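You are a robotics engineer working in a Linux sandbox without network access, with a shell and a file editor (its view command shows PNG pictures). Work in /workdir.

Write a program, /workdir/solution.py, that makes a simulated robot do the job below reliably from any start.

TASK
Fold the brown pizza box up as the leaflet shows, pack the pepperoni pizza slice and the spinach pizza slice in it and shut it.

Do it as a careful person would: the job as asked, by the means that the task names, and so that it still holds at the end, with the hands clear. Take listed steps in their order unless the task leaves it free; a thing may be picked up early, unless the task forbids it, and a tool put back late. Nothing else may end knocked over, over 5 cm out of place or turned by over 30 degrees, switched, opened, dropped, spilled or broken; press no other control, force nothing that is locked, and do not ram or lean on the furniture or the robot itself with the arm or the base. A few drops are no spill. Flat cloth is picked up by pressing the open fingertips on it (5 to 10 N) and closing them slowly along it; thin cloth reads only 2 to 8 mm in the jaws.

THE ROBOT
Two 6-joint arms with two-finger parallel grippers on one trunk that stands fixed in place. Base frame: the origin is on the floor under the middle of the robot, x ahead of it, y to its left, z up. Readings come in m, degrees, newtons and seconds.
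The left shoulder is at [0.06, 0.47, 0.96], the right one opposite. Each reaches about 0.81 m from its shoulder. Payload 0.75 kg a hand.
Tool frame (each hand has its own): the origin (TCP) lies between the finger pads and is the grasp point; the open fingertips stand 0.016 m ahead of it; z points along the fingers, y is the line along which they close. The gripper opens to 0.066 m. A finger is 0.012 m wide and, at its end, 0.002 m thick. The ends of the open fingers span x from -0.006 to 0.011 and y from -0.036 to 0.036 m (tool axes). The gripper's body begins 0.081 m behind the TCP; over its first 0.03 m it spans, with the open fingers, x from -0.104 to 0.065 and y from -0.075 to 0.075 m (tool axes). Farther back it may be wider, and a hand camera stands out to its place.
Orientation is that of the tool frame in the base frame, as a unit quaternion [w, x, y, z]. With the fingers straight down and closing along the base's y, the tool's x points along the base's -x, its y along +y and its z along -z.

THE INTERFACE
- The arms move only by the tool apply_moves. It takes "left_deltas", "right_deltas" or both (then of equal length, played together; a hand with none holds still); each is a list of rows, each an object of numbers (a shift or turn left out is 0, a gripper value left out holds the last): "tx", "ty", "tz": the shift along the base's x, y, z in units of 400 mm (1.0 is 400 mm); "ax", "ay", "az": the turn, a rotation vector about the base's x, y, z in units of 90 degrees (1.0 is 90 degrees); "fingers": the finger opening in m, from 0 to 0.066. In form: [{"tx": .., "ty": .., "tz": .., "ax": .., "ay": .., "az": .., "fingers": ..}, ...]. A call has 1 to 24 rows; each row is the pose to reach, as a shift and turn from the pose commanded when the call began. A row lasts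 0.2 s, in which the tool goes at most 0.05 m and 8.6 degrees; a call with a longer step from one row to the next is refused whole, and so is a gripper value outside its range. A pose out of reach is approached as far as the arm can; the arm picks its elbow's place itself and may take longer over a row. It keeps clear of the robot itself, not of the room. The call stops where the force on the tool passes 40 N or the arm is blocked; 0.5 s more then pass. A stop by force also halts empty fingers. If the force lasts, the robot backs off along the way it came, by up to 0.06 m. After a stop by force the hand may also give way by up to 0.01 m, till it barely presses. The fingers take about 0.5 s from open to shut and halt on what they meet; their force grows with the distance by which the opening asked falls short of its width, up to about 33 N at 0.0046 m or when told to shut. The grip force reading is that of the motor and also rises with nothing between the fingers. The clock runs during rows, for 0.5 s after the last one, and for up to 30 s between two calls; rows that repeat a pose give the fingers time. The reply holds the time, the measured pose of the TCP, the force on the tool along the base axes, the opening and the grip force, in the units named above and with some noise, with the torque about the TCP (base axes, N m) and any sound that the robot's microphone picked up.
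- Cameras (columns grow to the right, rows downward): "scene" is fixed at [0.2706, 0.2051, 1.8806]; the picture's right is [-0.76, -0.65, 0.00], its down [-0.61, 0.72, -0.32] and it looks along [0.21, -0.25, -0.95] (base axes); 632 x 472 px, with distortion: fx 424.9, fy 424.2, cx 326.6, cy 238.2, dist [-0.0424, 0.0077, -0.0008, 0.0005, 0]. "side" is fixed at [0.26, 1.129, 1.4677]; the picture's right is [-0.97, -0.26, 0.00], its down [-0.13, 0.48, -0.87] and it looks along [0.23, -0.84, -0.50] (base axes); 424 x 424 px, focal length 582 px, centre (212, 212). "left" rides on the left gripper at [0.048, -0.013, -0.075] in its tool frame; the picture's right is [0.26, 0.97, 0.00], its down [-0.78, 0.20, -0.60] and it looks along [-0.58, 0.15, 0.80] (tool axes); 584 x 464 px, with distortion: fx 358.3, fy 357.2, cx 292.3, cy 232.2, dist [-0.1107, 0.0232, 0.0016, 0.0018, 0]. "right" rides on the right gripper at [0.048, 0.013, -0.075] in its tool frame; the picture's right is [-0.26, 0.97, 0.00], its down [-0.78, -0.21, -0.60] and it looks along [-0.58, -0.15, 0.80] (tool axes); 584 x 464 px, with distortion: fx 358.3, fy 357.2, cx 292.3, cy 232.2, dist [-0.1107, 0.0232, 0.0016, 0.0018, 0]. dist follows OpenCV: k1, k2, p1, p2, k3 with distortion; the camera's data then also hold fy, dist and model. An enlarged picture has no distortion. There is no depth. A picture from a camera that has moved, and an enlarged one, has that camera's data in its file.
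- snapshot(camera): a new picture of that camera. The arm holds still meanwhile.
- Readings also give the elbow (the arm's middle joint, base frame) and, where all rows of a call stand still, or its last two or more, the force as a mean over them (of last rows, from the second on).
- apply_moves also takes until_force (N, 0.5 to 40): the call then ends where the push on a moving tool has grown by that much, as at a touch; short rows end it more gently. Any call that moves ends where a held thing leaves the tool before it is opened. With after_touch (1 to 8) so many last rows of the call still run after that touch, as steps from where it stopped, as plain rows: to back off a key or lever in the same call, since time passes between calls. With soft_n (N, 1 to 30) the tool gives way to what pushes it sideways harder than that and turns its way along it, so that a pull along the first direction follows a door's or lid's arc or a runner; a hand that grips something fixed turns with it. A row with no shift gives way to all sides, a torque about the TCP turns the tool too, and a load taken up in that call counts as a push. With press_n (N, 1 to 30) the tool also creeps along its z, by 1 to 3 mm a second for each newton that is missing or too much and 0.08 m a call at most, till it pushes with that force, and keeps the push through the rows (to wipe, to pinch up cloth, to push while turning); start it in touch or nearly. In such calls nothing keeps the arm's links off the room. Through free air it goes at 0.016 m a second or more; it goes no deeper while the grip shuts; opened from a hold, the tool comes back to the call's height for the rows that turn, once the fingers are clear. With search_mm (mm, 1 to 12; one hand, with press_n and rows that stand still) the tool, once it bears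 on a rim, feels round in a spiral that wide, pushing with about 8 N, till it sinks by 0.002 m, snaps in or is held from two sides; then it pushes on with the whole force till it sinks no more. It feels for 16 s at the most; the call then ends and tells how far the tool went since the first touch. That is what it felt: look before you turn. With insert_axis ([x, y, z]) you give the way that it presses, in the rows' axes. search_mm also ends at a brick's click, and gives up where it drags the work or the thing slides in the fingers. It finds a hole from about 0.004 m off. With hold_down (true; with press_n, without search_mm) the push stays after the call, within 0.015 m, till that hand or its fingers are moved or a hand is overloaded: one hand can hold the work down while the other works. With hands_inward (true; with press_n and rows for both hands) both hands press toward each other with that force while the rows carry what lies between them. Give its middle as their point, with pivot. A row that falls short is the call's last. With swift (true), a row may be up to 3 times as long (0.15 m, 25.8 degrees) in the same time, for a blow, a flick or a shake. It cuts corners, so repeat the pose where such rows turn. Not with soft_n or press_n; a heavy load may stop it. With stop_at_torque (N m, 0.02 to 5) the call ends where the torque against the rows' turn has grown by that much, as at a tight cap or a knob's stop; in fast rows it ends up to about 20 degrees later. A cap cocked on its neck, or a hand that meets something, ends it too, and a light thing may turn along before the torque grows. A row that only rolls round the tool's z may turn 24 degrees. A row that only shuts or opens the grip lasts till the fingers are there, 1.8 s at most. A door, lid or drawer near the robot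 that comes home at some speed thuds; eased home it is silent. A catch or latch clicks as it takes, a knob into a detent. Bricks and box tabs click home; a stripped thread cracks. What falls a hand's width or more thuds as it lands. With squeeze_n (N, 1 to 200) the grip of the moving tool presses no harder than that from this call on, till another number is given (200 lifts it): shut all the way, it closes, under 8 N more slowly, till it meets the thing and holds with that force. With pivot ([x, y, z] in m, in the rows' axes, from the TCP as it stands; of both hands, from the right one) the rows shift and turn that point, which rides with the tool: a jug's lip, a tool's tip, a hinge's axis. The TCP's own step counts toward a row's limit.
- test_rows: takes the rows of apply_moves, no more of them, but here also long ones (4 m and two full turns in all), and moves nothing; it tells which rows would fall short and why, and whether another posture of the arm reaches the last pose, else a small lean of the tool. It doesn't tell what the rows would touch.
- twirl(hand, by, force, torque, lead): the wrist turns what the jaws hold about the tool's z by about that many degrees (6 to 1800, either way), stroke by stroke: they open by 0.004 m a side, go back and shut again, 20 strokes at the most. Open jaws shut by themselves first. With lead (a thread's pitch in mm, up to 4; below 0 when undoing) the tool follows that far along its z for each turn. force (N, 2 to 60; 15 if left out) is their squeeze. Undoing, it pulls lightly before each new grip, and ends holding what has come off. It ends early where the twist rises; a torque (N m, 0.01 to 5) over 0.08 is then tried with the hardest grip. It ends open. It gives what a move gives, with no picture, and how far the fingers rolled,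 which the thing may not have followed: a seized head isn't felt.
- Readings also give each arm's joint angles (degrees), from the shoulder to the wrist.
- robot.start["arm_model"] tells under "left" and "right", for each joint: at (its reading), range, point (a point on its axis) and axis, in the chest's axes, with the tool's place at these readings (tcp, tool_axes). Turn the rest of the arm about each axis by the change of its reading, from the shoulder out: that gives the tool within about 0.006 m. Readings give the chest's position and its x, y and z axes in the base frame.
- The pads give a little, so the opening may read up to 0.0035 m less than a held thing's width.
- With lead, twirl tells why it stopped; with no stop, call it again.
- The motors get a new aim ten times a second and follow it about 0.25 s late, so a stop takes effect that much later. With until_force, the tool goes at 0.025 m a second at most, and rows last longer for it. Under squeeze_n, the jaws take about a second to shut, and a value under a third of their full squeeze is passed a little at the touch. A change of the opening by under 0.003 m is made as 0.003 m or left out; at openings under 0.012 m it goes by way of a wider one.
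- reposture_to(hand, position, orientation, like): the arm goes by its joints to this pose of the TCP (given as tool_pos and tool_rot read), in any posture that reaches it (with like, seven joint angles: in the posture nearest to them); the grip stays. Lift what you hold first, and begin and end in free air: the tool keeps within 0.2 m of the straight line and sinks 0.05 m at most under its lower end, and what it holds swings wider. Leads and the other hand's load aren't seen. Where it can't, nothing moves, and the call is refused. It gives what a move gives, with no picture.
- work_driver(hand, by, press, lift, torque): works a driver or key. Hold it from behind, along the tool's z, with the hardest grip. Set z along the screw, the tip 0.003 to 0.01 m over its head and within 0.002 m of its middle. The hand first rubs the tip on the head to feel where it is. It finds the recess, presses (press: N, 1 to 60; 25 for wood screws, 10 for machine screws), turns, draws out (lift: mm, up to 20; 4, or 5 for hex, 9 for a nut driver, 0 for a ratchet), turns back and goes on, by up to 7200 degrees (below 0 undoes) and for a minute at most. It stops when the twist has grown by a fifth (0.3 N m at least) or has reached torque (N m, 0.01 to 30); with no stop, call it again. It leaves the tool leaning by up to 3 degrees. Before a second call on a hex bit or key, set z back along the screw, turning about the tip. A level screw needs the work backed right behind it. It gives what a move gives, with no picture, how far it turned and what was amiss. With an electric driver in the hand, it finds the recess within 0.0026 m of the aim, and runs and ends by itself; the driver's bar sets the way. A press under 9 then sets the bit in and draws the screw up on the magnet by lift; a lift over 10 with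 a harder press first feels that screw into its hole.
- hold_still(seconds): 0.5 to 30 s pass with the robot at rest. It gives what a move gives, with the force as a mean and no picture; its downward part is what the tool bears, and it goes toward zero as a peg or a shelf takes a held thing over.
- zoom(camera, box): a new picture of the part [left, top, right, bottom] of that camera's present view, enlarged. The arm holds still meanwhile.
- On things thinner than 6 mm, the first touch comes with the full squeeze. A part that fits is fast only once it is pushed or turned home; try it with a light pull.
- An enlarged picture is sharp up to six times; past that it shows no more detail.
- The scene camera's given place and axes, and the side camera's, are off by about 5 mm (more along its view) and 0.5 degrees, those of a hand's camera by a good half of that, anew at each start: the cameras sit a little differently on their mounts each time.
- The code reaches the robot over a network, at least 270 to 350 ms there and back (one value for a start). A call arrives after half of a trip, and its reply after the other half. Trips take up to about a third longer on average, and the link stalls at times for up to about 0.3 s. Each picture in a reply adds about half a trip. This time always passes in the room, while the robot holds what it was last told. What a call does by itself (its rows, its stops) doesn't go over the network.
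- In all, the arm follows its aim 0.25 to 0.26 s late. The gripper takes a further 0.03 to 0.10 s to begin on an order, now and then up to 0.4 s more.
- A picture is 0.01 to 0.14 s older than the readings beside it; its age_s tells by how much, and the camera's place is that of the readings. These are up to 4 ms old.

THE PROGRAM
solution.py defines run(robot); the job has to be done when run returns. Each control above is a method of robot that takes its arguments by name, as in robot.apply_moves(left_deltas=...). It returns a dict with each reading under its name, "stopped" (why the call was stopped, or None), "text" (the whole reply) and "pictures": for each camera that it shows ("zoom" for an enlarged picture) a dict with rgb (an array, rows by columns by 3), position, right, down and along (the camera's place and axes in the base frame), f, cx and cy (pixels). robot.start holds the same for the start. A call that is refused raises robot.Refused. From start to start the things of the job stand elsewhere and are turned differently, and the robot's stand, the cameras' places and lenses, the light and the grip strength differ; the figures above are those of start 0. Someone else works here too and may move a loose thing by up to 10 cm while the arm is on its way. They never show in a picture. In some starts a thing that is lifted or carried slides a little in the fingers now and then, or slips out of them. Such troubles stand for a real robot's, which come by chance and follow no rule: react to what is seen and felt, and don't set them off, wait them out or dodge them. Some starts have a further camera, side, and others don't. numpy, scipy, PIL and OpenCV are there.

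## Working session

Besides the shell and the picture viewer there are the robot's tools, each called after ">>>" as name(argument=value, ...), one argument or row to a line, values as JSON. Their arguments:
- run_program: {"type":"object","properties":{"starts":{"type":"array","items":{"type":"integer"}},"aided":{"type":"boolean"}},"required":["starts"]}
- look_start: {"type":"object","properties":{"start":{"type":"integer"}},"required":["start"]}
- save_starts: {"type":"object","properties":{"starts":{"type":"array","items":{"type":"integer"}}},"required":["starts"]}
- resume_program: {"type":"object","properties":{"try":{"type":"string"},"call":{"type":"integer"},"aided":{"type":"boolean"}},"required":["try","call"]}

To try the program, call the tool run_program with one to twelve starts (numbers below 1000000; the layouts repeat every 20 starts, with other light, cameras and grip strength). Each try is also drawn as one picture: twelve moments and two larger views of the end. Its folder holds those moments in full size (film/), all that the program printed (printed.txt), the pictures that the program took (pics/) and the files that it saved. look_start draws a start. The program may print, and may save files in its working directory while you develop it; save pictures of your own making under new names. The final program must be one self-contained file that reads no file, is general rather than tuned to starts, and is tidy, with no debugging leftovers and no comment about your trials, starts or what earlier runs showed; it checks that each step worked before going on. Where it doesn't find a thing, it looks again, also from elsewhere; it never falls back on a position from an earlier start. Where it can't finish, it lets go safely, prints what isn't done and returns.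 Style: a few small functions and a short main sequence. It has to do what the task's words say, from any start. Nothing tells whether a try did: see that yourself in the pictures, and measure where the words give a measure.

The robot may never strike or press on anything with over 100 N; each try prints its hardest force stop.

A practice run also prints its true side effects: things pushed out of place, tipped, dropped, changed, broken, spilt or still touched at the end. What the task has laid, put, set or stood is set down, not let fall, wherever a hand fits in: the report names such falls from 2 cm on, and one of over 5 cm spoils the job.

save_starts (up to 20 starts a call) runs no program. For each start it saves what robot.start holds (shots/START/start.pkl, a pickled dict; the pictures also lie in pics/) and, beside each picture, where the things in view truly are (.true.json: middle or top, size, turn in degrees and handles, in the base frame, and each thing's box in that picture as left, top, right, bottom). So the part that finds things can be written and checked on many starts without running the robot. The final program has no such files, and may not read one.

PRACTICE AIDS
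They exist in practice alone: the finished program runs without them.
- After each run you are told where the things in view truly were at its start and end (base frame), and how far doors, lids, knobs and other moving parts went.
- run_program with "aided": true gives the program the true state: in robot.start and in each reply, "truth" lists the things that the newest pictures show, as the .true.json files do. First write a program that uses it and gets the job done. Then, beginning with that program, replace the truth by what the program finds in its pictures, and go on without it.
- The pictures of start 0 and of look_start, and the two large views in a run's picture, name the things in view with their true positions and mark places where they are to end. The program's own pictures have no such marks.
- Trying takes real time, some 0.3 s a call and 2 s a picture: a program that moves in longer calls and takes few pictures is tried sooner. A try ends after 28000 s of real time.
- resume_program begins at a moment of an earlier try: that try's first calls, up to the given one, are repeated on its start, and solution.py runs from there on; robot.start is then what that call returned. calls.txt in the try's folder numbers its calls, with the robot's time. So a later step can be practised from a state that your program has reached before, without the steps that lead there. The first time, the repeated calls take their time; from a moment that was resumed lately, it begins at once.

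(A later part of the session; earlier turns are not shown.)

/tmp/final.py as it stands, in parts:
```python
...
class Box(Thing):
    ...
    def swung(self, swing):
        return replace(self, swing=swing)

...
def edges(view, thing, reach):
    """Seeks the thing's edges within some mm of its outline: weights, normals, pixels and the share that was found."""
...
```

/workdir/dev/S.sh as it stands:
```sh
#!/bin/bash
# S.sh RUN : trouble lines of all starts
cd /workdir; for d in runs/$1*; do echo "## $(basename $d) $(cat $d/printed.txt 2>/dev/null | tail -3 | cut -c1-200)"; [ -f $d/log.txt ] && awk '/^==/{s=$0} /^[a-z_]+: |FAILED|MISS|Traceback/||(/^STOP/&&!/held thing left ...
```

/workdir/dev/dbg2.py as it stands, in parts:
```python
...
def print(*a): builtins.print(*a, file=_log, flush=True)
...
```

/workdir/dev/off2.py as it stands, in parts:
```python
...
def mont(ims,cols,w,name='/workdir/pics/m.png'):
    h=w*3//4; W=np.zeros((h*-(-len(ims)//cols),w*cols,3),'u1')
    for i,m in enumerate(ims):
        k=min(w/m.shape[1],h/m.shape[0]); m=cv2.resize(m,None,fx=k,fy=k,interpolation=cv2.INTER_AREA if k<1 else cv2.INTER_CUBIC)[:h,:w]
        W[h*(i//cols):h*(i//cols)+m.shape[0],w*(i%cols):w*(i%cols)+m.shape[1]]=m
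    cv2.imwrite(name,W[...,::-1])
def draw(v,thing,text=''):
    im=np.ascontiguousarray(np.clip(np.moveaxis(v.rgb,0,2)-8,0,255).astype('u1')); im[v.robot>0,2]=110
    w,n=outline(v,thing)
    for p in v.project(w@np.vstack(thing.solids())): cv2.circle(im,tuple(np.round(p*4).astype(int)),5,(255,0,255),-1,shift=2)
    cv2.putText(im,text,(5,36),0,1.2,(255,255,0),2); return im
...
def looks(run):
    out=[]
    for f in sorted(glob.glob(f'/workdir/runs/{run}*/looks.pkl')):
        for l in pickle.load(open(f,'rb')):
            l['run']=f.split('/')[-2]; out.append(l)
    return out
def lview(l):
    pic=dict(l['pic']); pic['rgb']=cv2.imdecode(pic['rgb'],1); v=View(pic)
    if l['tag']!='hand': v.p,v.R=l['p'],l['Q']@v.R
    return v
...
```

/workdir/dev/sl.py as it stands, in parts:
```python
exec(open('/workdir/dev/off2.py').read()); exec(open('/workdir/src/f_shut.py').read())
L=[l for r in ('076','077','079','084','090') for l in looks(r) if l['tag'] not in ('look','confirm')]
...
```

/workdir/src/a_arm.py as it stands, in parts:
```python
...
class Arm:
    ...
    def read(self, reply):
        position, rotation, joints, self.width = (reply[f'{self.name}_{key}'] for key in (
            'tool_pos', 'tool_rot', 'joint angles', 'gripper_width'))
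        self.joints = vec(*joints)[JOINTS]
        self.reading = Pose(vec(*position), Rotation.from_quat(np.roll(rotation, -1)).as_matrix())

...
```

>>> run_program(
  starts=[54,58,59,60,61,62,63,64,65,66],
  aided=true,
)

```text
start 54: the program ran to its end; ended at 1248 s after 611 calls; force stops 0; side effects: none; picture: runs/094_start54/film.png
truly, at the start (base frame, m): brown pizza box middle [0.538, 0.237, 0.741], turned 168.0 degrees; pepperoni pizza slice middle [0.478, -0.302, 0.763], turned -74.0 degrees; brown pizza box inside top [0.537, 0.236, 0.743], turned 168.0 degrees; spinach pizza slice middle [0.611, -0.272, 0.763], turned -81.0 degrees; brown pizza box right back ear middle [0.4, 0.144, 0.741], turned to 0.0 degrees (shut 90.0, open 0.0); brown pizza box right side middle [0.425, 0.261, 0.741], turned to 0.0 degrees (shut 90.0, open 0.0); brown pizza box back wall middle [0.513, 0.119, 0.741], turned to -0.0 degrees (shut 90.0, open 0.0); brown pizza box right lid wing middle [0.384, 0.025, 0.741], turned to 0.0 degrees (shut 90.0, open 0.0); brown pizza box lid middle [0.489, 0.006, 0.741], turned to 0.0 degrees (shut 90.0, open 0.0); brown pizza box right front ear middle [0.45, 0.381, 0.741], turned to -0.0 degrees (shut 90.0, open 0.0); brown pizza box lid flap middle [0.465, -0.102, 0.741], turned to 0.0 degrees (shut 90.0, open 0.0); brown pizza box front wall middle [0.563, 0.355, 0.741], turned to -0.0 degrees (shut 90.0, open 0.0); brown pizza box left back ear middle [0.626, 0.096, 0.741], turned to 0.0 degrees (shut 90.0, open 0.0); brown pizza box left side middle [0.651, 0.213, 0.741], turned to 0.0 degrees (shut 90.0, open 0.0); brown pizza box wall top middle [0.569, 0.382, 0.741], turned to -0.0 degrees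 (shut 90.0, open 0.0); brown pizza box left lid wing middle [0.591, -0.019, 0.741], turned to 0.0 degrees (shut 90.0, open 0.0)
truly, at the end (base frame, m): brown pizza box middle [0.423, 0.029, 0.741], turned 21.0 degrees; pepperoni pizza slice middle [0.419, 0.074, 0.754], turned -68.0 degrees; brown pizza box inside top [0.422, 0.03, 0.743], turned 21.0 degrees; spinach pizza slice middle [0.446, 0.007, 0.754], turned -67.0 degrees
truly, parts that move: brown pizza box right back ear turns from 90 (shut) to 0 (open) degrees: 0 at the start, -10.9 to 157.5 on the way, 89.9 at the end; brown pizza box right side turns from 90 (shut) to 0 (open) degrees: 0 at the start, 0 to 141.2 on the way, 89.1 at the end; brown pizza box back wall turns from 90 (shut) to 0 (open) degrees: -0 at the start, -0.7 to 90.5 on the way, 90.4 at the end; brown pizza box right lid wing turns from 90 (shut) to 0 (open) degrees: 0 at the start, 0 to 112.4 on the way, 87.6 at the end; brown pizza box lid turns from 90 (shut) to 0 (open) degrees: 0 at the start, -1.2 to 89.6 on the way, 89.6 at the end; brown pizza box right front ear turns from 90 (shut) to 0 (open) degrees: -0 at the start, -10.6 to 159.6 on the way, 89.6 at the end; brown pizza box lid flap turns from 90 (shut) to 0 (open) degrees: 0 at the start, -11.4 to 118.3 on the way, 90.6 at the end; brown pizza box front wall turns from 90 (shut) to 0 (open) degrees: -0 at the start, -0.8 to 91.1 on the way, 89.4 at the end

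start 58: the program ran to its end; ended at 1167 s after 581 calls; force stops 0; side effects: none; picture: runs/094_start58/film.png
truly, at the start (base frame, m): brown pizza box middle [0.499, 0.248, 0.741], turned 178.0 degrees; pepperoni pizza slice middle [0.527, -0.322, 0.763], turned -74.0 degrees; brown pizza box inside top [0.499, 0.247, 0.743], turned 178.0 degrees; spinach pizza slice middle [0.659, -0.292, 0.763], turned -81.0 degrees; brown pizza box right back ear middle [0.38, 0.132, 0.741], turned to 0.0 degrees (shut 90.0, open 0.0); brown pizza box right side middle [0.383, 0.252, 0.741], turned to 0.0 degrees (shut 90.0, open 0.0); brown pizza box lid flap middle [0.489, -0.099, 0.741], turned to 0.0 degrees (shut 90.0, open 0.0); brown pizza box right lid wing middle [0.386, 0.012, 0.741], turned to 0.0 degrees (shut 90.0, open 0.0); brown pizza box back wall middle [0.495, 0.128, 0.741], turned to -0.0 degrees (shut 90.0, open 0.0); brown pizza box right front ear middle [0.387, 0.374, 0.741], turned to -0.0 degrees (shut 90.0, open 0.0); brown pizza box lid middle [0.492, 0.012, 0.741], turned to 0.0 degrees (shut 90.0, open 0.0); brown pizza box front wall middle [0.502, 0.369, 0.741], turned to -0.0 degrees (shut 90.0, open 0.0); brown pizza box wall top middle [0.503, 0.397, 0.741], turned to -0.0 degrees (shut 90.0, open 0.0); serving board middle [0.593, -0.307, 0.746], turned -77.0 degrees; brown pizza box left back ear middle [0.611, 0.125, 0.741], turned to 0.0 degrees (shut 90.0, open 0.0); brown pizza box inner wall middle [0.504, 0.424, 0.741], turned to 0.0 degrees (shut 90.0, open 0.0)
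truly, at the end (base frame, m): brown pizza box middle [0.434, 0.031, 0.741], turned 21.0 degrees; pepperoni pizza slice middle [0.429, 0.077, 0.754], turned -69.0 degrees; brown pizza box inside top [0.433, 0.032, 0.743], turned 21.0 degrees; spinach pizza slice middle [0.455, 0.011, 0.754], turned -69.0 degrees
truly, parts that move: brown pizza box right back ear turns from 90 (shut) to 0 (open) degrees: 0 at the start, -13.7 to 157.6 on the way, 89.9 at the end; brown pizza box right side turns from 90 (shut) to 0 (open) degrees: 0 at the start, 0 to 142.5 on the way, 89.1 at the end; brown pizza box lid flap turns from 90 (shut) to 0 (open) degrees: 0 at the start, -8.7 to 118.2 on the way, 90.6 at the end; brown pizza box right lid wing turns from 90 (shut) to 0 (open) degrees: 0 at the start, -0.2 to 112.7 on the way, 87.6 at the end; brown pizza box back wall turns from 90 (shut) to 0 (open) degrees: -0 at the start, -0.6 to 90.5 on the way, 90.4 at the end; brown pizza box right front ear turns from 90 (shut) to 0 (open) degrees: -0 at the start, -13.4 to 158.7 on the way, 89.6 at the end; brown pizza box lid turns from 90 (shut) to 0 (open) degrees: 0 at the start, -1.1 to 89.7 on the way, 89.7 at the end; brown pizza box front wall turns from 90 (shut) to 0 (open) degrees: -0 at the start, -0.7 to 91.3 on the way, 89.4 at the end

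start 59: the program ran to its end; ended at 1163 s after 565 calls; force stops 0; side effects: none; picture: runs/094_start59/film.png
truly, at the start (base frame, m): brown pizza box middle [0.475, 0.14, 0.741], turned 178.0 degrees; pepperoni pizza slice middle [0.524, -0.323, 0.763], turned -61.0 degrees; brown pizza box inside top [0.475, 0.138, 0.743], turned 178.0 degrees; spinach pizza slice middle [0.645, -0.263, 0.763], turned -68.0 degrees; brown pizza box right side middle [0.359, 0.143, 0.741], turned to 0.0 degrees (shut 90.0, open 0.0); brown pizza box right back ear middle [0.356, 0.023, 0.741], turned to 0.0 degrees (shut 90.0, open 0.0); brown pizza box back wall middle [0.471, 0.019, 0.741], turned to -0.0 degrees (shut 90.0, open 0.0); brown pizza box right front ear middle [0.363, 0.266, 0.741], turned to -0.0 degrees (shut 90.0, open 0.0); brown pizza box right lid wing middle [0.362, -0.096, 0.741], turned to 0.0 degrees (shut 90.0, open 0.0); brown pizza box lid middle [0.468, -0.096, 0.741], turned to 0.0 degrees (shut 90.0, open 0.0); brown pizza box front wall middle [0.479, 0.261, 0.741], turned to -0.0 degrees (shut 90.0, open 0.0); brown pizza box wall top middle [0.479, 0.288, 0.741], turned to -0.0 degrees (shut 90.0, open 0.0); brown pizza box left side middle [0.59, 0.136, 0.741], turned to 0.0 degrees (shut 90.0, open 0.0); brown pizza box left back ear middle [0.587, 0.016, 0.741], turned to 0.0 degrees (shut 90.0, open 0.0); brown pizza box inner wall middle [0.48, 0.315, 0.741], turned to 0.0 degrees (shut 90.0, open 0.0); brown pizza box left lid wing middle [0.573, -0.103, 0.741], turned to 0.0 degrees (shut 90.0, open 0.0)
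truly, at the end (base frame, m): brown pizza box middle [0.428, 0.029, 0.741], turned 21.0 degrees; pepperoni pizza slice middle [0.422, 0.075, 0.754], turned -68.0 degrees; brown pizza box inside top [0.428, 0.031, 0.743], turned 21.0 degrees; spinach pizza slice middle [0.454, 0.009, 0.754], turned -68.0 degrees
truly, parts that move: brown pizza box right side turns from 90 (shut) to 0 (open) degrees: 0 at the start, 0 to 142.1 on the way, 89.1 at the end; brown pizza box right back ear turns from 90 (shut) to 0 (open) degrees: 0 at the start, -16.5 to 158 on the way, 90 at the end; brown pizza box back wall turns from 90 (shut) to 0 (open) degrees: -0 at the start, -1.3 to 90.5 on the way, 90.5 at the end; brown pizza box right front ear turns from 90 (shut) to 0 (open) degrees: -0 at the start, -16.5 to 158 on the way, 89.6 at the end; brown pizza box right lid wing turns from 90 (shut) to 0 (open) degrees: 0 at the start, 0 to 112.8 on the way, 87.6 at the end; brown pizza box lid turns from 90 (shut) to 0 (open) degrees: 0 at the start, -1.1 to 89.4 on the way, 89.4 at the end; brown pizza box front wall turns from 90 (shut) to 0 (open) degrees: -0 at the start, -1.5 to 90.9 on the way, 89.4 at the end; brown pizza box wall top turns from 90 (shut) to 0 (open) degrees: -0 at the start, -0.1 to 97.9 on the way, 87.5 at the end

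start 60: the program ran to its end; ended at 1160 s after 589 calls; force stops 0; side effects: none; picture: runs/094_start60/film.png
truly, at the start (base frame, m): brown pizza box middle [0.493, 0.231, 0.741], turned 177.0 degrees; pepperoni pizza slice middle [0.587, -0.312, 0.763], turned -53.0 degrees; brown pizza box inside top [0.493, 0.229, 0.743], turned 177.0 degrees; spinach pizza slice middle [0.699, -0.235, 0.763], turned -60.0 degrees; brown pizza box right back ear middle [0.371, 0.118, 0.741], turned to 0.0 degrees (shut 90.0, open 0.0); brown pizza box right side middle [0.378, 0.238, 0.741], turned to 0.0 degrees (shut 90.0, open 0.0); brown pizza box right lid wing middle [0.373, -0.002, 0.741], turned to 0.0 degrees (shut 90.0, open 0.0); brown pizza box back wall middle [0.486, 0.11, 0.741], turned to -0.0 degrees (shut 90.0, open 0.0); brown pizza box lid middle [0.479, -0.005, 0.741], turned to 0.0 degrees (shut 90.0, open 0.0); brown pizza box right front ear middle [0.385, 0.36, 0.741], turned to -0.0 degrees (shut 90.0, open 0.0); brown pizza box left back ear middle [0.601, 0.104, 0.741], turned to 0.0 degrees (shut 90.0, open 0.0); brown pizza box front wall middle [0.5, 0.351, 0.741], turned to -0.0 degrees (shut 90.0, open 0.0); brown pizza box lid flap middle [0.472, -0.116, 0.741], turned to 0.0 degrees (shut 90.0, open 0.0); brown pizza box left side middle [0.609, 0.224, 0.741], turned to 0.0 degrees (shut 90.0, open 0.0); brown pizza box left lid wing middle [0.584, -0.015, 0.741], turned to 0.0 degrees (shut 90.0, open 0.0); brown pizza box wall top middle [0.502, 0.379, 0.741], turned to -0.0 degrees (shut 90.0, open 0.0)
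truly, at the end (base frame, m): brown pizza box middle [0.425, 0.029, 0.741], turned 20.0 degrees; pepperoni pizza slice middle [0.419, 0.076, 0.754], turned -70.0 degrees; brown pizza box inside top [0.424, 0.03, 0.743], turned 20.0 degrees; spinach pizza slice middle [0.452, 0.013, 0.754], turned -69.0 degrees
truly, parts that move: brown pizza box right back ear turns from 90 (shut) to 0 (open) degrees: 0 at the start, -10.6 to 157.6 on the way, 90 at the end; brown pizza box right side turns from 90 (shut) to 0 (open) degrees: 0 at the start, 0 to 141 on the way, 89.1 at the end; brown pizza box right lid wing turns from 90 (shut) to 0 (open) degrees: 0 at the start, 0 to 112.6 on the way, 87.6 at the end; brown pizza box back wall turns from 90 (shut) to 0 (open) degrees: -0 at the start, -1.6 to 90.5 on the way, 90.5 at the end; brown pizza box lid turns from 90 (shut) to 0 (open) degrees: 0 at the start, -1.2 to 89.3 on the way, 89.3 at the end; brown pizza box right front ear turns from 90 (shut) to 0 (open) degrees: -0 at the start, -10.3 to 158.8 on the way, 89.6 at the end; brown pizza box left back ear turns from 90 (shut) to 0 (open) degrees: 0 at the start, -10.2 to 155.8 on the way, 90 at the end; brown pizza box front wall turns from 90 (shut) to 0 (open) degrees: -0 at the start, -1.4 to 91.4 on the way, 89.4 at the end

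start 61: the program ran to its end; ended at 1203 s after 607 calls; force stops 0; side effects: none; picture: runs/094_start61/film.png
truly, at the start (base frame, m): brown pizza box middle [0.552, 0.247, 0.741], turned 168.0 degrees; pepperoni pizza slice middle [0.433, -0.236, 0.763], turned -91.0 degrees; brown pizza box inside top [0.552, 0.246, 0.743], turned 168.0 degrees; spinach pizza slice middle [0.568, -0.247, 0.763], turned -98.0 degrees; brown pizza box right side middle [0.439, 0.271, 0.741], turned to 0.0 degrees (shut 90.0, open 0.0); brown pizza box right back ear middle [0.414, 0.154, 0.741], turned to 0.0 degrees (shut 90.0, open 0.0); brown pizza box right front ear middle [0.464, 0.391, 0.741], turned to -0.0 degrees (shut 90.0, open 0.0); brown pizza box lid flap middle [0.481, -0.092, 0.741], turned to 0.0 degrees (shut 90.0, open 0.0); brown pizza box back wall middle [0.527, 0.129, 0.741], turned to -0.0 degrees (shut 90.0, open 0.0); brown pizza box front wall middle [0.577, 0.366, 0.741], turned to -0.0 degrees (shut 90.0, open 0.0); serving board middle [0.501, -0.242, 0.746], turned -94.0 degrees; brown pizza box right lid wing middle [0.399, 0.035, 0.741], turned to 0.0 degrees (shut 90.0, open 0.0); brown pizza box wall top middle [0.583, 0.392, 0.741], turned to -0.0 degrees (shut 90.0, open 0.0); brown pizza box inner wall middle [0.588, 0.419, 0.741], turned to 0.0 degrees (shut 90.0, open 0.0); brown pizza box lid middle [0.504, 0.016, 0.741], turned to 0.0 degrees (shut 90.0, open 0.0); brown pizza box left side middle [0.665, 0.224, 0.741], turned to 0.0 degrees (shut 90.0, open 0.0)
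truly, at the end (base frame, m): brown pizza box middle [0.424, 0.023, 0.741], turned 22.0 degrees; pepperoni pizza slice middle [0.434, 0.074, 0.754], turned -68.0 degrees; brown pizza box inside top [0.424, 0.025, 0.743], turned 22.0 degrees; spinach pizza slice middle [0.438, -0.004, 0.754], turned -65.0 degrees
truly, parts that move: brown pizza box right side turns from 90 (shut) to 0 (open) degrees: 0 at the start, 0 to 139.4 on the way, 89.1 at the end; brown pizza box right back ear turns from 90 (shut) to 0 (open) degrees: 0 at the start, -10 to 159.3 on the way, 89.9 at the end; brown pizza box right front ear turns from 90 (shut) to 0 (open) degrees: -0 at the start, -10.1 to 158.6 on the way, 89.6 at the end; brown pizza box lid flap turns from 90 (shut) to 0 (open) degrees: 0 at the start, -8.7 to 118.3 on the way, 90.4 at the end; brown pizza box back wall turns from 90 (shut) to 0 (open) degrees: -0 at the start, -2 to 90.5 on the way, 90.4 at the end; brown pizza box front wall turns from 90 (shut) to 0 (open) degrees: -0 at the start, -0.5 to 91.6 on the way, 89.4 at the end; brown pizza box right lid wing turns from 90 (shut) to 0 (open) degrees: 0 at the start, 0 to 112.1 on the way, 87.7 at the end; brown pizza box wall top turns from 90 (shut) to 0 (open) degrees: -0 at the start, -0.1 to 97.2 on the way, 87.7 at the end

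start 62: the program ran to its end; ended at 1101 s after 554 calls; force stops 0; side effects: none; picture: runs/094_start62/film.png
truly, at the start (base frame, m): brown pizza box middle [0.478, 0.195, 0.741], turned -177.0 degrees; pepperoni pizza slice middle [0.517, -0.273, 0.763], turned -104.0 degrees; brown pizza box inside top [0.478, 0.193, 0.743], turned -177.0 degrees; spinach pizza slice middle [0.647, -0.313, 0.763], turned -111.0 degrees; brown pizza box right side middle [0.363, 0.188, 0.741], turned to 0.0 degrees (shut 90.0, open 0.0); brown pizza box right back ear middle [0.37, 0.068, 0.741], turned to 0.0 degrees (shut 90.0, open 0.0); brown pizza box back wall middle [0.485, 0.075, 0.741], turned to -0.0 degrees (shut 90.0, open 0.0); brown pizza box right lid wing middle [0.387, -0.05, 0.741], turned to 0.0 degrees (shut 90.0, open 0.0); brown pizza box right front ear middle [0.356, 0.311, 0.741], turned to -0.0 degrees (shut 90.0, open 0.0); brown pizza box front wall middle [0.471, 0.316, 0.741], turned to -0.0 degrees (shut 90.0, open 0.0); brown pizza box wall top middle [0.47, 0.343, 0.741], turned to -0.0 degrees (shut 90.0, open 0.0); brown pizza box lid flap middle [0.499, -0.152, 0.741], turned to 0.0 degrees (shut 90.0, open 0.0); brown pizza box lid middle [0.492, -0.041, 0.741], turned to 0.0 degrees (shut 90.0, open 0.0); brown pizza box left side middle [0.594, 0.202, 0.741], turned to 0.0 degrees (shut 90.0, open 0.0); brown pizza box inner wall middle [0.468, 0.37, 0.741], turned to 0.0 degrees (shut 90.0, open 0.0); brown pizza box left back ear middle [0.601, 0.082, 0.741], turned to 0.0 degrees (shut 90.0, open 0.0)
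truly, at the end (base frame, m): brown pizza box middle [0.433, 0.029, 0.741], turned 21.0 degrees; pepperoni pizza slice middle [0.426, 0.074, 0.754], turned -68.0 degrees; brown pizza box inside top [0.433, 0.03, 0.743], turned 21.0 degrees; spinach pizza slice middle [0.445, 0.003, 0.754], turned -68.0 degrees
truly, parts that move: brown pizza box right side turns from 90 (shut) to 0 (open) degrees: 0 at the start, 0 to 139.9 on the way, 89.1 at the end; brown pizza box right back ear turns from 90 (shut) to 0 (open) degrees: 0 at the start, -11.2 to 157.4 on the way, 90.5 at the end; brown pizza box back wall turns from 90 (shut) to 0 (open) degrees: -0 at the start, -0.9 to 90.5 on the way, 90.5 at the end; brown pizza box right lid wing turns from 90 (shut) to 0 (open) degrees: 0 at the start, -0.1 to 111.9 on the way, 87.7 at the end; brown pizza box right front ear turns from 90 (shut) to 0 (open) degrees: -0 at the start, -11.2 to 160.7 on the way, 89.6 at the end; brown pizza box front wall turns from 90 (shut) to 0 (open) degrees: -0 at the start, -0.7 to 91.4 on the way, 89.4 at the end; brown pizza box wall top turns from 90 (shut) to 0 (open) degrees: -0 at the start, -0.1 to 97.9 on the way, 87.6 at the end; brown pizza box lid flap turns from 90 (shut) to 0 (open) degrees: 0 at the start, -9.2 to 122 on the way, 90.6 at the end

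start 63: the program ran to its end; ended at 1395 s after 688 calls; force stops 0; side effects: none; picture: runs/094_start63/film.png
truly, at the start (base frame, m): brown pizza box middle [0.549, 0.26, 0.741], turned 167.0 degrees; pepperoni pizza slice middle [0.574, -0.25, 0.763], turned -71.0 degrees; brown pizza box inside top [0.548, 0.259, 0.743], turned 167.0 degrees; spinach pizza slice middle [0.705, -0.212, 0.763], turned -78.0 degrees; brown pizza box right back ear middle [0.409, 0.17, 0.741], turned to 0.0 degrees (shut 90.0, open 0.0); brown pizza box right lid wing middle [0.391, 0.052, 0.741], turned to 0.0 degrees (shut 90.0, open 0.0); brown pizza box right side middle [0.436, 0.287, 0.741], turned to 0.0 degrees (shut 90.0, open 0.0); brown pizza box back wall middle [0.521, 0.143, 0.741], turned to -0.0 degrees (shut 90.0, open 0.0); brown pizza box lid middle [0.494, 0.03, 0.741], turned to 0.0 degrees (shut 90.0, open 0.0); brown pizza box lid flap middle [0.469, -0.078, 0.741], turned to 0.0 degrees (shut 90.0, open 0.0); brown pizza box right front ear middle [0.465, 0.406, 0.741], turned to -0.0 degrees (shut 90.0, open 0.0); brown pizza box left back ear middle [0.633, 0.117, 0.741], turned to 0.0 degrees (shut 90.0, open 0.0); brown pizza box left lid wing middle [0.596, 0.003, 0.741], turned to 0.0 degrees (shut 90.0, open 0.0)
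truly, at the end (base frame, m): brown pizza box middle [0.422, 0.043, 0.741], turned 18.0 degrees; pepperoni pizza slice middle [0.419, 0.087, 0.754], turned -71.0 degrees; brown pizza box inside top [0.422, 0.045, 0.743], turned 18.0 degrees; spinach pizza slice middle [0.458, 0.022, 0.754], turned -71.0 degrees
truly, parts that move: brown pizza box right back ear turns from 90 (shut) to 0 (open) degrees: 0 at the start, -10.7 to 157.5 on the way, 89.5 at the end; brown pizza box right lid wing turns from 90 (shut) to 0 (open) degrees: 0 at the start, 0 to 112.4 on the way, 87.8 at the end; brown pizza box right side turns from 90 (shut) to 0 (open) degrees: 0 at the start, 0 to 139.7 on the way, 89.5 at the end; brown pizza box back wall turns from 90 (shut) to 0 (open) degrees: -0 at the start, -1.3 to 90.5 on the way, 88.6 at the end; brown pizza box lid turns from 90 (shut) to 0 (open) degrees: 0 at the start, -1.2 to 93.3 on the way, 93.3 at the end; brown pizza box lid flap turns from 90 (shut) to 0 (open) degrees: 0 at the start, -12.3 to 118 on the way, 86 at the end; brown pizza box right front ear turns from 90 (shut) to 0 (open) degrees: -0 at the start, -10.8 to 158.1 on the way, 89.6 at the end; brown pizza box left back ear turns from 90 (shut) to 0 (open) degrees: 0 at the start, -10.8 to 154.4 on the way, 89.5 at the end

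start 64: the program ran to its end; ended at 1225 s after 598 calls; force stops 0; side effects: none; picture: runs/094_start64/film.png
truly, at the start (base frame, m): brown pizza box middle [0.495, 0.246, 0.741], turned 156.0 degrees; pepperoni pizza slice middle [0.515, -0.285, 0.763], turned -72.0 degrees; brown pizza box inside top [0.494, 0.244, 0.743], turned 156.0 degrees; spinach pizza slice middle [0.646, -0.25, 0.763], turned -79.0 degrees; brown pizza box right back ear middle [0.341, 0.182, 0.741], turned to 0.0 degrees (shut 90.0, open 0.0); brown pizza box right lid wing middle [0.302, 0.069, 0.741], turned to 0.0 degrees (shut 90.0, open 0.0); brown pizza box back wall middle [0.447, 0.135, 0.741], turned to -0.0 degrees (shut 90.0, open 0.0); brown pizza box right side middle [0.389, 0.292, 0.741], turned to 0.0 degrees (shut 90.0, open 0.0); brown pizza box lid middle [0.401, 0.029, 0.741], turned to 0.0 degrees (shut 90.0, open 0.0); brown pizza box lid flap middle [0.356, -0.072, 0.741], turned to 0.0 degrees (shut 90.0, open 0.0); brown pizza box left back ear middle [0.553, 0.09, 0.741], turned to 0.0 degrees (shut 90.0, open 0.0); brown pizza box left lid wing middle [0.496, -0.016, 0.741], turned to 0.0 degrees (shut 90.0, open 0.0); brown pizza box right front ear middle [0.438, 0.404, 0.741], turned to -0.0 degrees (shut 90.0, open 0.0); brown pizza box left side middle [0.601, 0.2, 0.741], turned to 0.0 degrees (shut 90.0, open 0.0); brown pizza box front wall middle [0.543, 0.357, 0.741], turned to -0.0 degrees (shut 90.0, open 0.0); brown pizza box wall top middle [0.554, 0.382, 0.741], turned to -0.0 degrees (shut 90.0, open 0.0)
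truly, at the end (base frame, m): brown pizza box middle [0.424, 0.026, 0.741], turned 21.0 degrees; pepperoni pizza slice middle [0.417, 0.071, 0.754], turned -69.0 degrees; brown pizza box inside top [0.423, 0.028, 0.743], turned 21.0 degrees; spinach pizza slice middle [0.444, 0.005, 0.754], turned -68.0 degrees
truly, parts that move: brown pizza box right back ear turns from 90 (shut) to 0 (open) degrees: 0 at the start, -11.9 to 158.8 on the way, 90 at the end; brown pizza box right lid wing turns from 90 (shut) to 0 (open) degrees: 0 at the start, 0 to 112.7 on the way, 87.6 at the end; brown pizza box back wall turns from 90 (shut) to 0 (open) degrees: -0 at the start, -0.6 to 90.5 on the way, 90.5 at the end; brown pizza box right side turns from 90 (shut) to 0 (open) degrees: 0 at the start, 0 to 140.2 on the way, 89.1 at the end; brown pizza box lid turns from 90 (shut) to 0 (open) degrees: 0 at the start, -1.2 to 89.1 on the way, 89.1 at the end; brown pizza box lid flap turns from 90 (shut) to 0 (open) degrees: 0 at the start, -10.1 to 119.2 on the way, 91.1 at the end; brown pizza box left back ear turns from 90 (shut) to 0 (open) degrees: 0 at the start, -11.1 to 155.8 on the way, 90 at the end; brown pizza box left lid wing turns from 90 (shut) to 0 (open) degrees: 0 at the start, 0 to 112.7 on the way, 87.6 at the end

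start 65: the program ran to its end; ended at 1194 s after 593 calls; force stops 0; side effects: none; picture: runs/094_start65/film.png
truly, at the start (base frame, m): brown pizza box middle [0.49, 0.255, 0.741], turned 158.0 degrees; pepperoni pizza slice middle [0.535, -0.265, 0.763], turned -101.0 degrees; brown pizza box inside top [0.49, 0.253, 0.743], turned 158.0 degrees; spinach pizza slice middle [0.667, -0.298, 0.763], turned -108.0 degrees; brown pizza box right back ear middle [0.338, 0.186, 0.741], turned to 0.0 degrees (shut 90.0, open 0.0); brown pizza box right lid wing middle [0.303, 0.072, 0.741], turned to 0.0 degrees (shut 90.0, open 0.0); brown pizza box back wall middle [0.445, 0.143, 0.741], turned to -0.0 degrees (shut 90.0, open 0.0); brown pizza box lid middle [0.402, 0.035, 0.741], turned to 0.0 degrees (shut 90.0, open 0.0); brown pizza box right side middle [0.383, 0.298, 0.741], turned to 0.0 degrees (shut 90.0, open 0.0); brown pizza box lid flap middle [0.361, -0.068, 0.741], turned to 0.0 degrees (shut 90.0, open 0.0); brown pizza box left back ear middle [0.553, 0.1, 0.741], turned to 0.0 degrees (shut 90.0, open 0.0); brown pizza box left lid wing middle [0.499, -0.007, 0.741], turned to 0.0 degrees (shut 90.0, open 0.0); brown pizza box right front ear middle [0.429, 0.411, 0.741], turned to -0.0 degrees (shut 90.0, open 0.0); brown pizza box left side middle [0.598, 0.212, 0.741], turned to 0.0 degrees (shut 90.0, open 0.0); brown pizza box front wall middle [0.535, 0.367, 0.741], turned to -0.0 degrees (shut 90.0, open 0.0)
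truly, at the end (base frame, m): brown pizza box middle [0.431, 0.032, 0.741], turned 21.0 degrees; pepperoni pizza slice middle [0.423, 0.077, 0.754], turned -68.0 degrees; brown pizza box inside top [0.43, 0.034, 0.743], turned 21.0 degrees; spinach pizza slice middle [0.451, 0.011, 0.754], turned -67.0 degrees
truly, parts that move: brown pizza box right back ear turns from 90 (shut) to 0 (open) degrees: 0 at the start, -15 to 156.9 on the way, 89.7 at the end; brown pizza box right lid wing turns from 90 (shut) to 0 (open) degrees: 0 at the start, 0 to 112.9 on the way, 87.7 at the end; brown pizza box back wall turns from 90 (shut) to 0 (open) degrees: -0 at the start, -0.6 to 90.5 on the way, 90.2 at the end; brown pizza box lid turns from 90 (shut) to 0 (open) degrees: 0 at the start, -1.1 to 90.9 on the way, 90.9 at the end; brown pizza box right side turns from 90 (shut) to 0 (open) degrees: 0 at the start, 0 to 141.7 on the way, 89.3 at the end; brown pizza box lid flap turns from 90 (shut) to 0 (open) degrees: 0 at the start, -8.5 to 119.4 on the way, 89.4 at the end; brown pizza box left back ear turns from 90 (shut) to 0 (open) degrees: 0 at the start, -12.7 to 154.7 on the way, 89.7 at the end; brown pizza box left lid wing turns from 90 (shut) to 0 (open) degrees: 0 at the start, 0 to 112.3 on the way, 87.7 at the end

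start 66: the program ran to its end; ended at 1212 s after 587 calls; force stops 0; side effects: none; picture: runs/094_start66/film.png
truly, at the start (base frame, m): brown pizza box middle [0.486, 0.247, 0.741], turned 172.0 degrees; pepperoni pizza slice middle [0.487, -0.31, 0.763], turned -68.0 degrees; brown pizza box inside top [0.486, 0.245, 0.743], turned 172.0 degrees; spinach pizza slice middle [0.616, -0.266, 0.763], turned -75.0 degrees; brown pizza box lid flap middle [0.439, -0.097, 0.741], turned to 0.0 degrees (shut 90.0, open 0.0); brown pizza box right back ear middle [0.356, 0.143, 0.741], turned to 0.0 degrees (shut 90.0, open 0.0); brown pizza box right side middle [0.372, 0.262, 0.741], turned to 0.0 degrees (shut 90.0, open 0.0); brown pizza box back wall middle [0.47, 0.127, 0.741], turned to -0.0 degrees (shut 90.0, open 0.0); brown pizza box lid middle [0.454, 0.012, 0.741], turned to 0.0 degrees (shut 90.0, open 0.0); brown pizza box right lid wing middle [0.349, 0.024, 0.741], turned to 0.0 degrees (shut 90.0, open 0.0); serving board middle [0.552, -0.288, 0.746], turned -71.0 degrees; brown pizza box right front ear middle [0.389, 0.384, 0.741], turned to -0.0 degrees (shut 90.0, open 0.0); brown pizza box left lid wing middle [0.559, -0.005, 0.741], turned to 0.0 degrees (shut 90.0, open 0.0); brown pizza box front wall middle [0.503, 0.366, 0.741], turned to -0.0 degrees (shut 90.0, open 0.0); brown pizza box left back ear middle [0.584, 0.112, 0.741], turned to 0.0 degrees (shut 90.0, open 0.0); brown pizza box left side middle [0.601, 0.231, 0.741], turned to 0.0 degrees (shut 90.0, open 0.0)
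truly, at the end (base frame, m): brown pizza box middle [0.425, 0.034, 0.741], turned 20.0 degrees; pepperoni pizza slice middle [0.412, 0.074, 0.754], turned -69.0 degrees; brown pizza box inside top [0.424, 0.035, 0.743], turned 20.0 degrees; spinach pizza slice middle [0.449, 0.014, 0.754], turned -68.0 degrees
truly, parts that move: brown pizza box lid flap turns from 90 (shut) to 0 (open) degrees: 0 at the start, -9.3 to 119.5 on the way, 89.8 at the end; brown pizza box right back ear turns from 90 (shut) to 0 (open) degrees: 0 at the start, -13.7 to 158.3 on the way, 89.7 at the end; brown pizza box right side turns from 90 (shut) to 0 (open) degrees: 0 at the start, 0 to 141.1 on the way, 89.2 at the end; brown pizza box back wall turns from 90 (shut) to 0 (open) degrees: -0 at the start, -1.4 to 90.5 on the way, 90.2 at the end; brown pizza box lid turns from 90 (shut) to 0 (open) degrees: 0 at the start, -1.1 to 90.5 on the way, 90.5 at the end; brown pizza box right lid wing turns from 90 (shut) to 0 (open) degrees: 0 at the start, 0 to 112.6 on the way, 87.7 at the end; brown pizza box right front ear turns from 90 (shut) to 0 (open) degrees: -0 at the start, -13.7 to 160.6 on the way, 89.6 at the end; brown pizza box left lid wing turns from 90 (shut) to 0 (open) degrees: 0 at the start, 0 to 112.2 on the way, 87.7 at the end
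```

```bash
cd /workdir && dev/S.sh 094; for d in runs/094*; do awk '/^==/{s=$3} /follow/{printf "%s ",$2} /^== (7|15)/{printf "| "}' $d/log.txt; echo; done; sed -n '/== 15/,$p' runs/094_start63/log.txt | grep -v follow | cut -c1-170
```

```text
## 094_start54 
   [600] home: f=91 l=90 ([0.423, 0.029], -159, 0) l[ 1 -1  0]F[1 0 1]w60 r[ 2 -1  1]F[ -8 -10   3]w55
   [610] end:  ([0.423, 0.029], -159, 0) 
## 094_start58 
   [570] home: f=91 l=90 ([0.434, 0.031], -159, 0) l[ 0 -1  0]F[-1  0 -1]w60 r[ 3 -3  1]F[-6 -7  4]w55
   [580] end:  ([0.434, 0.031], -159, 0) 
## 094_start59 
   [554] home: f=91 l=89 ([0.428, 0.029], -159, 0) l[ 0 -1  0]F[ 0 -1  0]w60 r[ 1 -2  2]F[-10 -11   4]w55
   [564] end:  ([0.428, 0.029], -159, 0) 
## 094_start60 
   [578] home: f=91 l=89 ([0.425, 0.029], -160, 0) l[-1  0 -1]F[-4  3  0]w60 r[ 1 -1  2]F[-11 -12   4]w55
   [588] end:  ([0.425, 0.029], -160, 0) 
## 094_start61 
   [596] home: f=91 l=90 ([0.424, 0.023], -158, 0) l[ 2 -2  1]F[ 3 -1  0]w60 r[ 2 -2  0]F[-3 -4  4]w55
   [606] end:  ([0.424, 0.023], -158, 0) 
## 094_start62 
   [543] home: f=91 l=90 ([0.433, 0.029], -159, 0) l[ 0 -1  0]F[ 2 -3 -2]w60 r[ 1 -2  1]F[-13 -13   4]w55
   [553] end:  ([0.433, 0.029], -159, 0) 
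## 094_start63 
   [578] home: f=91 l=90 ([0.43, 0.026], -159, 0) l[ 1 -2  1]F[ 2 -2  0]w60 r[ 1 -1  1]F[-10 -13   4]w55
== 15 shut
   shut: the lid has sprung back
   [588] MISS:  ([0.431, 0.026], -159, 0) 
   shut: the wings do not go inside the walls
   [621] MISS:  ([0.423, 0.044], -161, 0) l[-15 -13  -1]F[-14   8   4]w0 r[15 -8  1]F[ 9 11 -3]w66
   shut: the wings do not go inside the walls
   [649] MISS:  ([0.423, 0.044], -161, 0) l[-15 -13  -1]F[-14   8   3]w0 r[15 -7  1]F[ 9 12 -4]w66
   shut: the wings do not go inside the walls
   [677] MISS:  ([0.422, 0.043], -162, 0) l[-15 -13  -2]F[-14   8   3]w0 r[15 -8  1]F[ 8 13 -3]w66
   FAILED the wings do not go inside the walls
## 094_start64 
   [587] home: f=91 l=89 ([0.424, 0.026], -159, 0) l[ 1 -1  1]F[ 0 -1 -1]w60 r[ 1 -2  2]F[-8 -7  4]w55
   [597] end:  ([0.424, 0.026], -159, 0) 
## 094_start65 
   [582] home: f=90 l=91 ([0.431, 0.032], -159, 0) l[ 0 -1  0]F[ 0 -2 -1]w60 r[ 2 -3 -1]F[-10 -13   4]w55
   [592] end:  ([0.431, 0.032], -159, 0) 
## 094_start66 
   [576] home: f=90 l=90 ([0.425, 0.034], -160, 0) l[ 1 -1  0]F[ 2 -2 -3]w60 r[ 3 -2  0]F[ -8 -12   5]w55
   [586] end:  ([0.425, 0.034], -160, 0) 
10 6 2 3 | 3 3 1 2 2 4 4 3 | 2 2 3 3 1 6 4 1 3 
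8 6 3 2 | 3 3 2 3 2 6 6 3 | 2 2 3 3 2 7 4 5 4 
9 6 3 3 | 3 3 1 1 2 3 4 3 | 2 1 2 6 2 6 5 2 3 
8 8 3 2 | 3 3 4 3 3 3 2 2 | 1 2 2 4 5 2 2 3 3 
9 8 3 3 | 4 4 3 13 4 2 1 2 | 2 2 3 3 3 3 3 2 3 
8 4 3 3 | 3 4 2 3 2 5 6 5 | 3 2 3 5 2 5 3 3 3 
9 5 2 3 | 4 4 3 13 4 2 2 2 | 1 1 2 3 3 4 3 4 2 
8 4 2 1 | 4 3 3 9 6 2 2 2 | 2 3 2 3 2 5 3 3 3 
9 4 2 4 | 3 4 1 1 2 4 4 3 | 2 2 3 4 3 6 3 2 4 
9 10 3 2 | 3 4 1 2 4 4 3 2 | 3 2 4 3 2 6 3 3 3 
== 15 shut
[517]   look (0.421,0.002,-160) 0.91 d=[-0.1  1.6] 0.8 swing=57/nan
[520]   confirm (0.421,0.002,-160) 0.98 d=[-0.1  1.6] 0.8 
[528]   look (0.420,0.033,-160) 0.91 d=[0.2 1. ] 0.4 swing=56/nan
[531]   confirm (0.420,0.033,-160) 0.97 d=[0.2 1. ] 0.4 
[536] swung: f=68 l=31 ([0.42, 0.032], -160, 0) l[1 1 1]F[-9  4  2]w0 r[-1  1  0]F[ 0  0 20]w59
[541] beside: bw=86 ([0.42, 0.032], -160, 0) l[ 0 -1  1]F[-11   5   3]w0 r[-1  0  1]F[ 6 17 -1]w66
[547] clasped [-3.7 -1.4 -0. ]: lw=95 l=56 rw=102 ([0.422, 0.03], -155, 0) l[-3 -2  0]F[-3  5  3]w0 r[3 1 4]F[ 4 11 -2]w66
[549] unclasped: lw=87 rw=87 ([0.417, 0.027], -155, 0) l[1 0 0]F[-14   7   3]w0 r[0 1 3]F[ 7 10 -4]w66
[557] round: bw=91 l=63 ([0.422, 0.023], -151, 0) l[2 0 1]F[-3  5  3]w60 r[0 0 1]F[-11  -9   1]w66
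[578] home: f=91 l=90 ([0.43, 0.026], -159, 0) l[ 1 -2  1]F[ 2 -2  0]w60 r[ 1 -1  1]F[-10 -13   4]w55
[586]   look (0.430,0.028,-158) 0.97 d=[-1.   2.2] 0.5 swing=153/nan
      check -0.243
[587]   look (0.430,0.028,-158) 0.96 d=[-1.   2.1] 0.6 swing=160/nan
shut: the lid has sprung back
[588] MISS:  ([0.431, 0.026], -159, 0) 
[592]   look (0.430,0.028,-158) 0.97 d=[-0.9  1.8] 0.7 swing=152/nan
[595]   confirm (0.430,0.028,-158) 0.99 d=[-0.9  1.8] 0.7 
[603]   look (0.422,0.047,-161) 0.93 d=[-1.2  2.8] 0.5 swing=162/nan
[606]   confirm (0.422,0.047,-161) 1.01 d=[-1.2  2.8] 0.5 
[610] swung: f=86 iw=94 l=93 wt=86 ([0.423, 0.044], -161, 0) l[ 0 -1  1]F[10 -5 -5]w0 r[-1  1  1]F[-6 -4 21]w60
[615] beside: bw=89 ([0.423, 0.044], -161, 0) l[-1 -1  1]F[-11   5   2]w0 r[ 0 -1  1]F[ 7 20 -1]w66
shut: the wings do not go inside the walls
[621] MISS:  ([0.423, 0.044], -161, 0) l[-15 -13  -1]F[-14   8   4]w0 r[15 -8  1]F[ 9 11 -3]w66
[631]   look (0.422,0.047,-160) 0.91 d=[-0.7  3.4] 0.6 swing=157/nan
[634]   confirm (0.422,0.047,-160) 1.00 d=[-0.7  3.4] 0.6 
[638] swung:  ([0.423, 0.044], -161, 0) l[0 0 1]F[12 -4 -6]w0 r[-1  1  1]F[ 1  1 22]w60
[643] beside:  ([0.423, 0.044], -161, 0) l[0 0 2]F[-11   4   3]w0 r[0 0 0]F[ 8 20  0]w66
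shut: the wings do not go inside the walls
[649] MISS:  ([0.423, 0.044], -161, 0) l[-15 -13  -1]F[-14   8   3]w0 r[15 -7  1]F[ 9 12 -4]w66
[659]   look (0.422,0.047,-161) 0.94 d=[-0.8  3. ] 0.5 swing=159/nan
[662]   confirm (0.422,0.047,-161) 1.02 d=[-0.8  3. ] 0.5 
[666] swung:  ([0.423, 0.044], -161, 0) l[0 0 2]F[11 -6 -5]w0 r[-1  1  1]F[-4 -3 20]w60
[671] beside:  ([0.422, 0.043], -162, 0) l[ 0 -1  1]F[-12   5   3]w0 r[-1  0  1]F[ 7 20 -1]w66
shut: the wings do not go inside the walls
[677] MISS:  ([0.422, 0.043], -162, 0) l[-15 -13  -2]F[-14   8   3]w0 r[15 -8  1]F[ 8 13 -3]w66
FAILED the wings do not go inside the walls
[687] failed:  ([0.422, 0.043], -162, 0) 
```

```bash
cd /workdir && for d in runs/09[014]*; do awk '/\] home/{h=1} h&&/ look /{printf "%s %s  ",$4,$NF} /MISS/{h=0}' $d/log.txt; echo -n "|"; done | sed 's/swing=//g; s#/nan##g'; python3 - <<'E'
exec(open('/workdir/dev/off2.py').read())
l=[l for l in looks('094_start63') if l['n']==586][0]
v=lview(l); b=Box(**l['after']); print(v.p)
print([(s,round(edges(v,b.swung(s),2)[3],2)) for s in range(90,183,10)])
mont([draw(v,b,'153'),draw(v,b.swung(180),'180')],2,800)
E
```

```text
0.98 166  0.97 166  |0.96 170  0.97 170  |0.98 176  0.98 177  |0.97 173  0.98 173  |0.96 194  0.96 196  |0.97 180  0.97 180  ||0.95 173  0.96 173  |0.95 180  0.95 180  |0.97 174  0.98 175  |0.95 180  0.94 180  |0.98 180  0.96 180  |0.99 172  0.98 171  |0.99 174  0.97 175  |0.98 176  0.98 178  ||0.98 172  0.98 173  |0.98 170  0.98 181  |0.96 170  0.96 170  |||0.94 172  0.94 172  |0.92 172  0.95 172  |0.98 172  0.99 173  |0.98 174  0.98 193  |0.94 173  0.93 174  |0.95 180  0.96 180  |0.97 153  0.96 160  |0.98 175  0.97 175  |0.97 166  0.97 168  |0.95 180  0.95 180  |[ 0.46  -0.03   1.956]
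[(90, np.float64(0.57)), (100, np.float64(0.35)), (110, np.float64(0.52)), (120, np.float64(0.53)), (130, np.float64(0.83)), (140, np.float64(0.88)), (150, np.float64(0.97)), (160, np.float64(0.97)), (170, np.float64(0.96)), (180, np.float64(0.96))]
```

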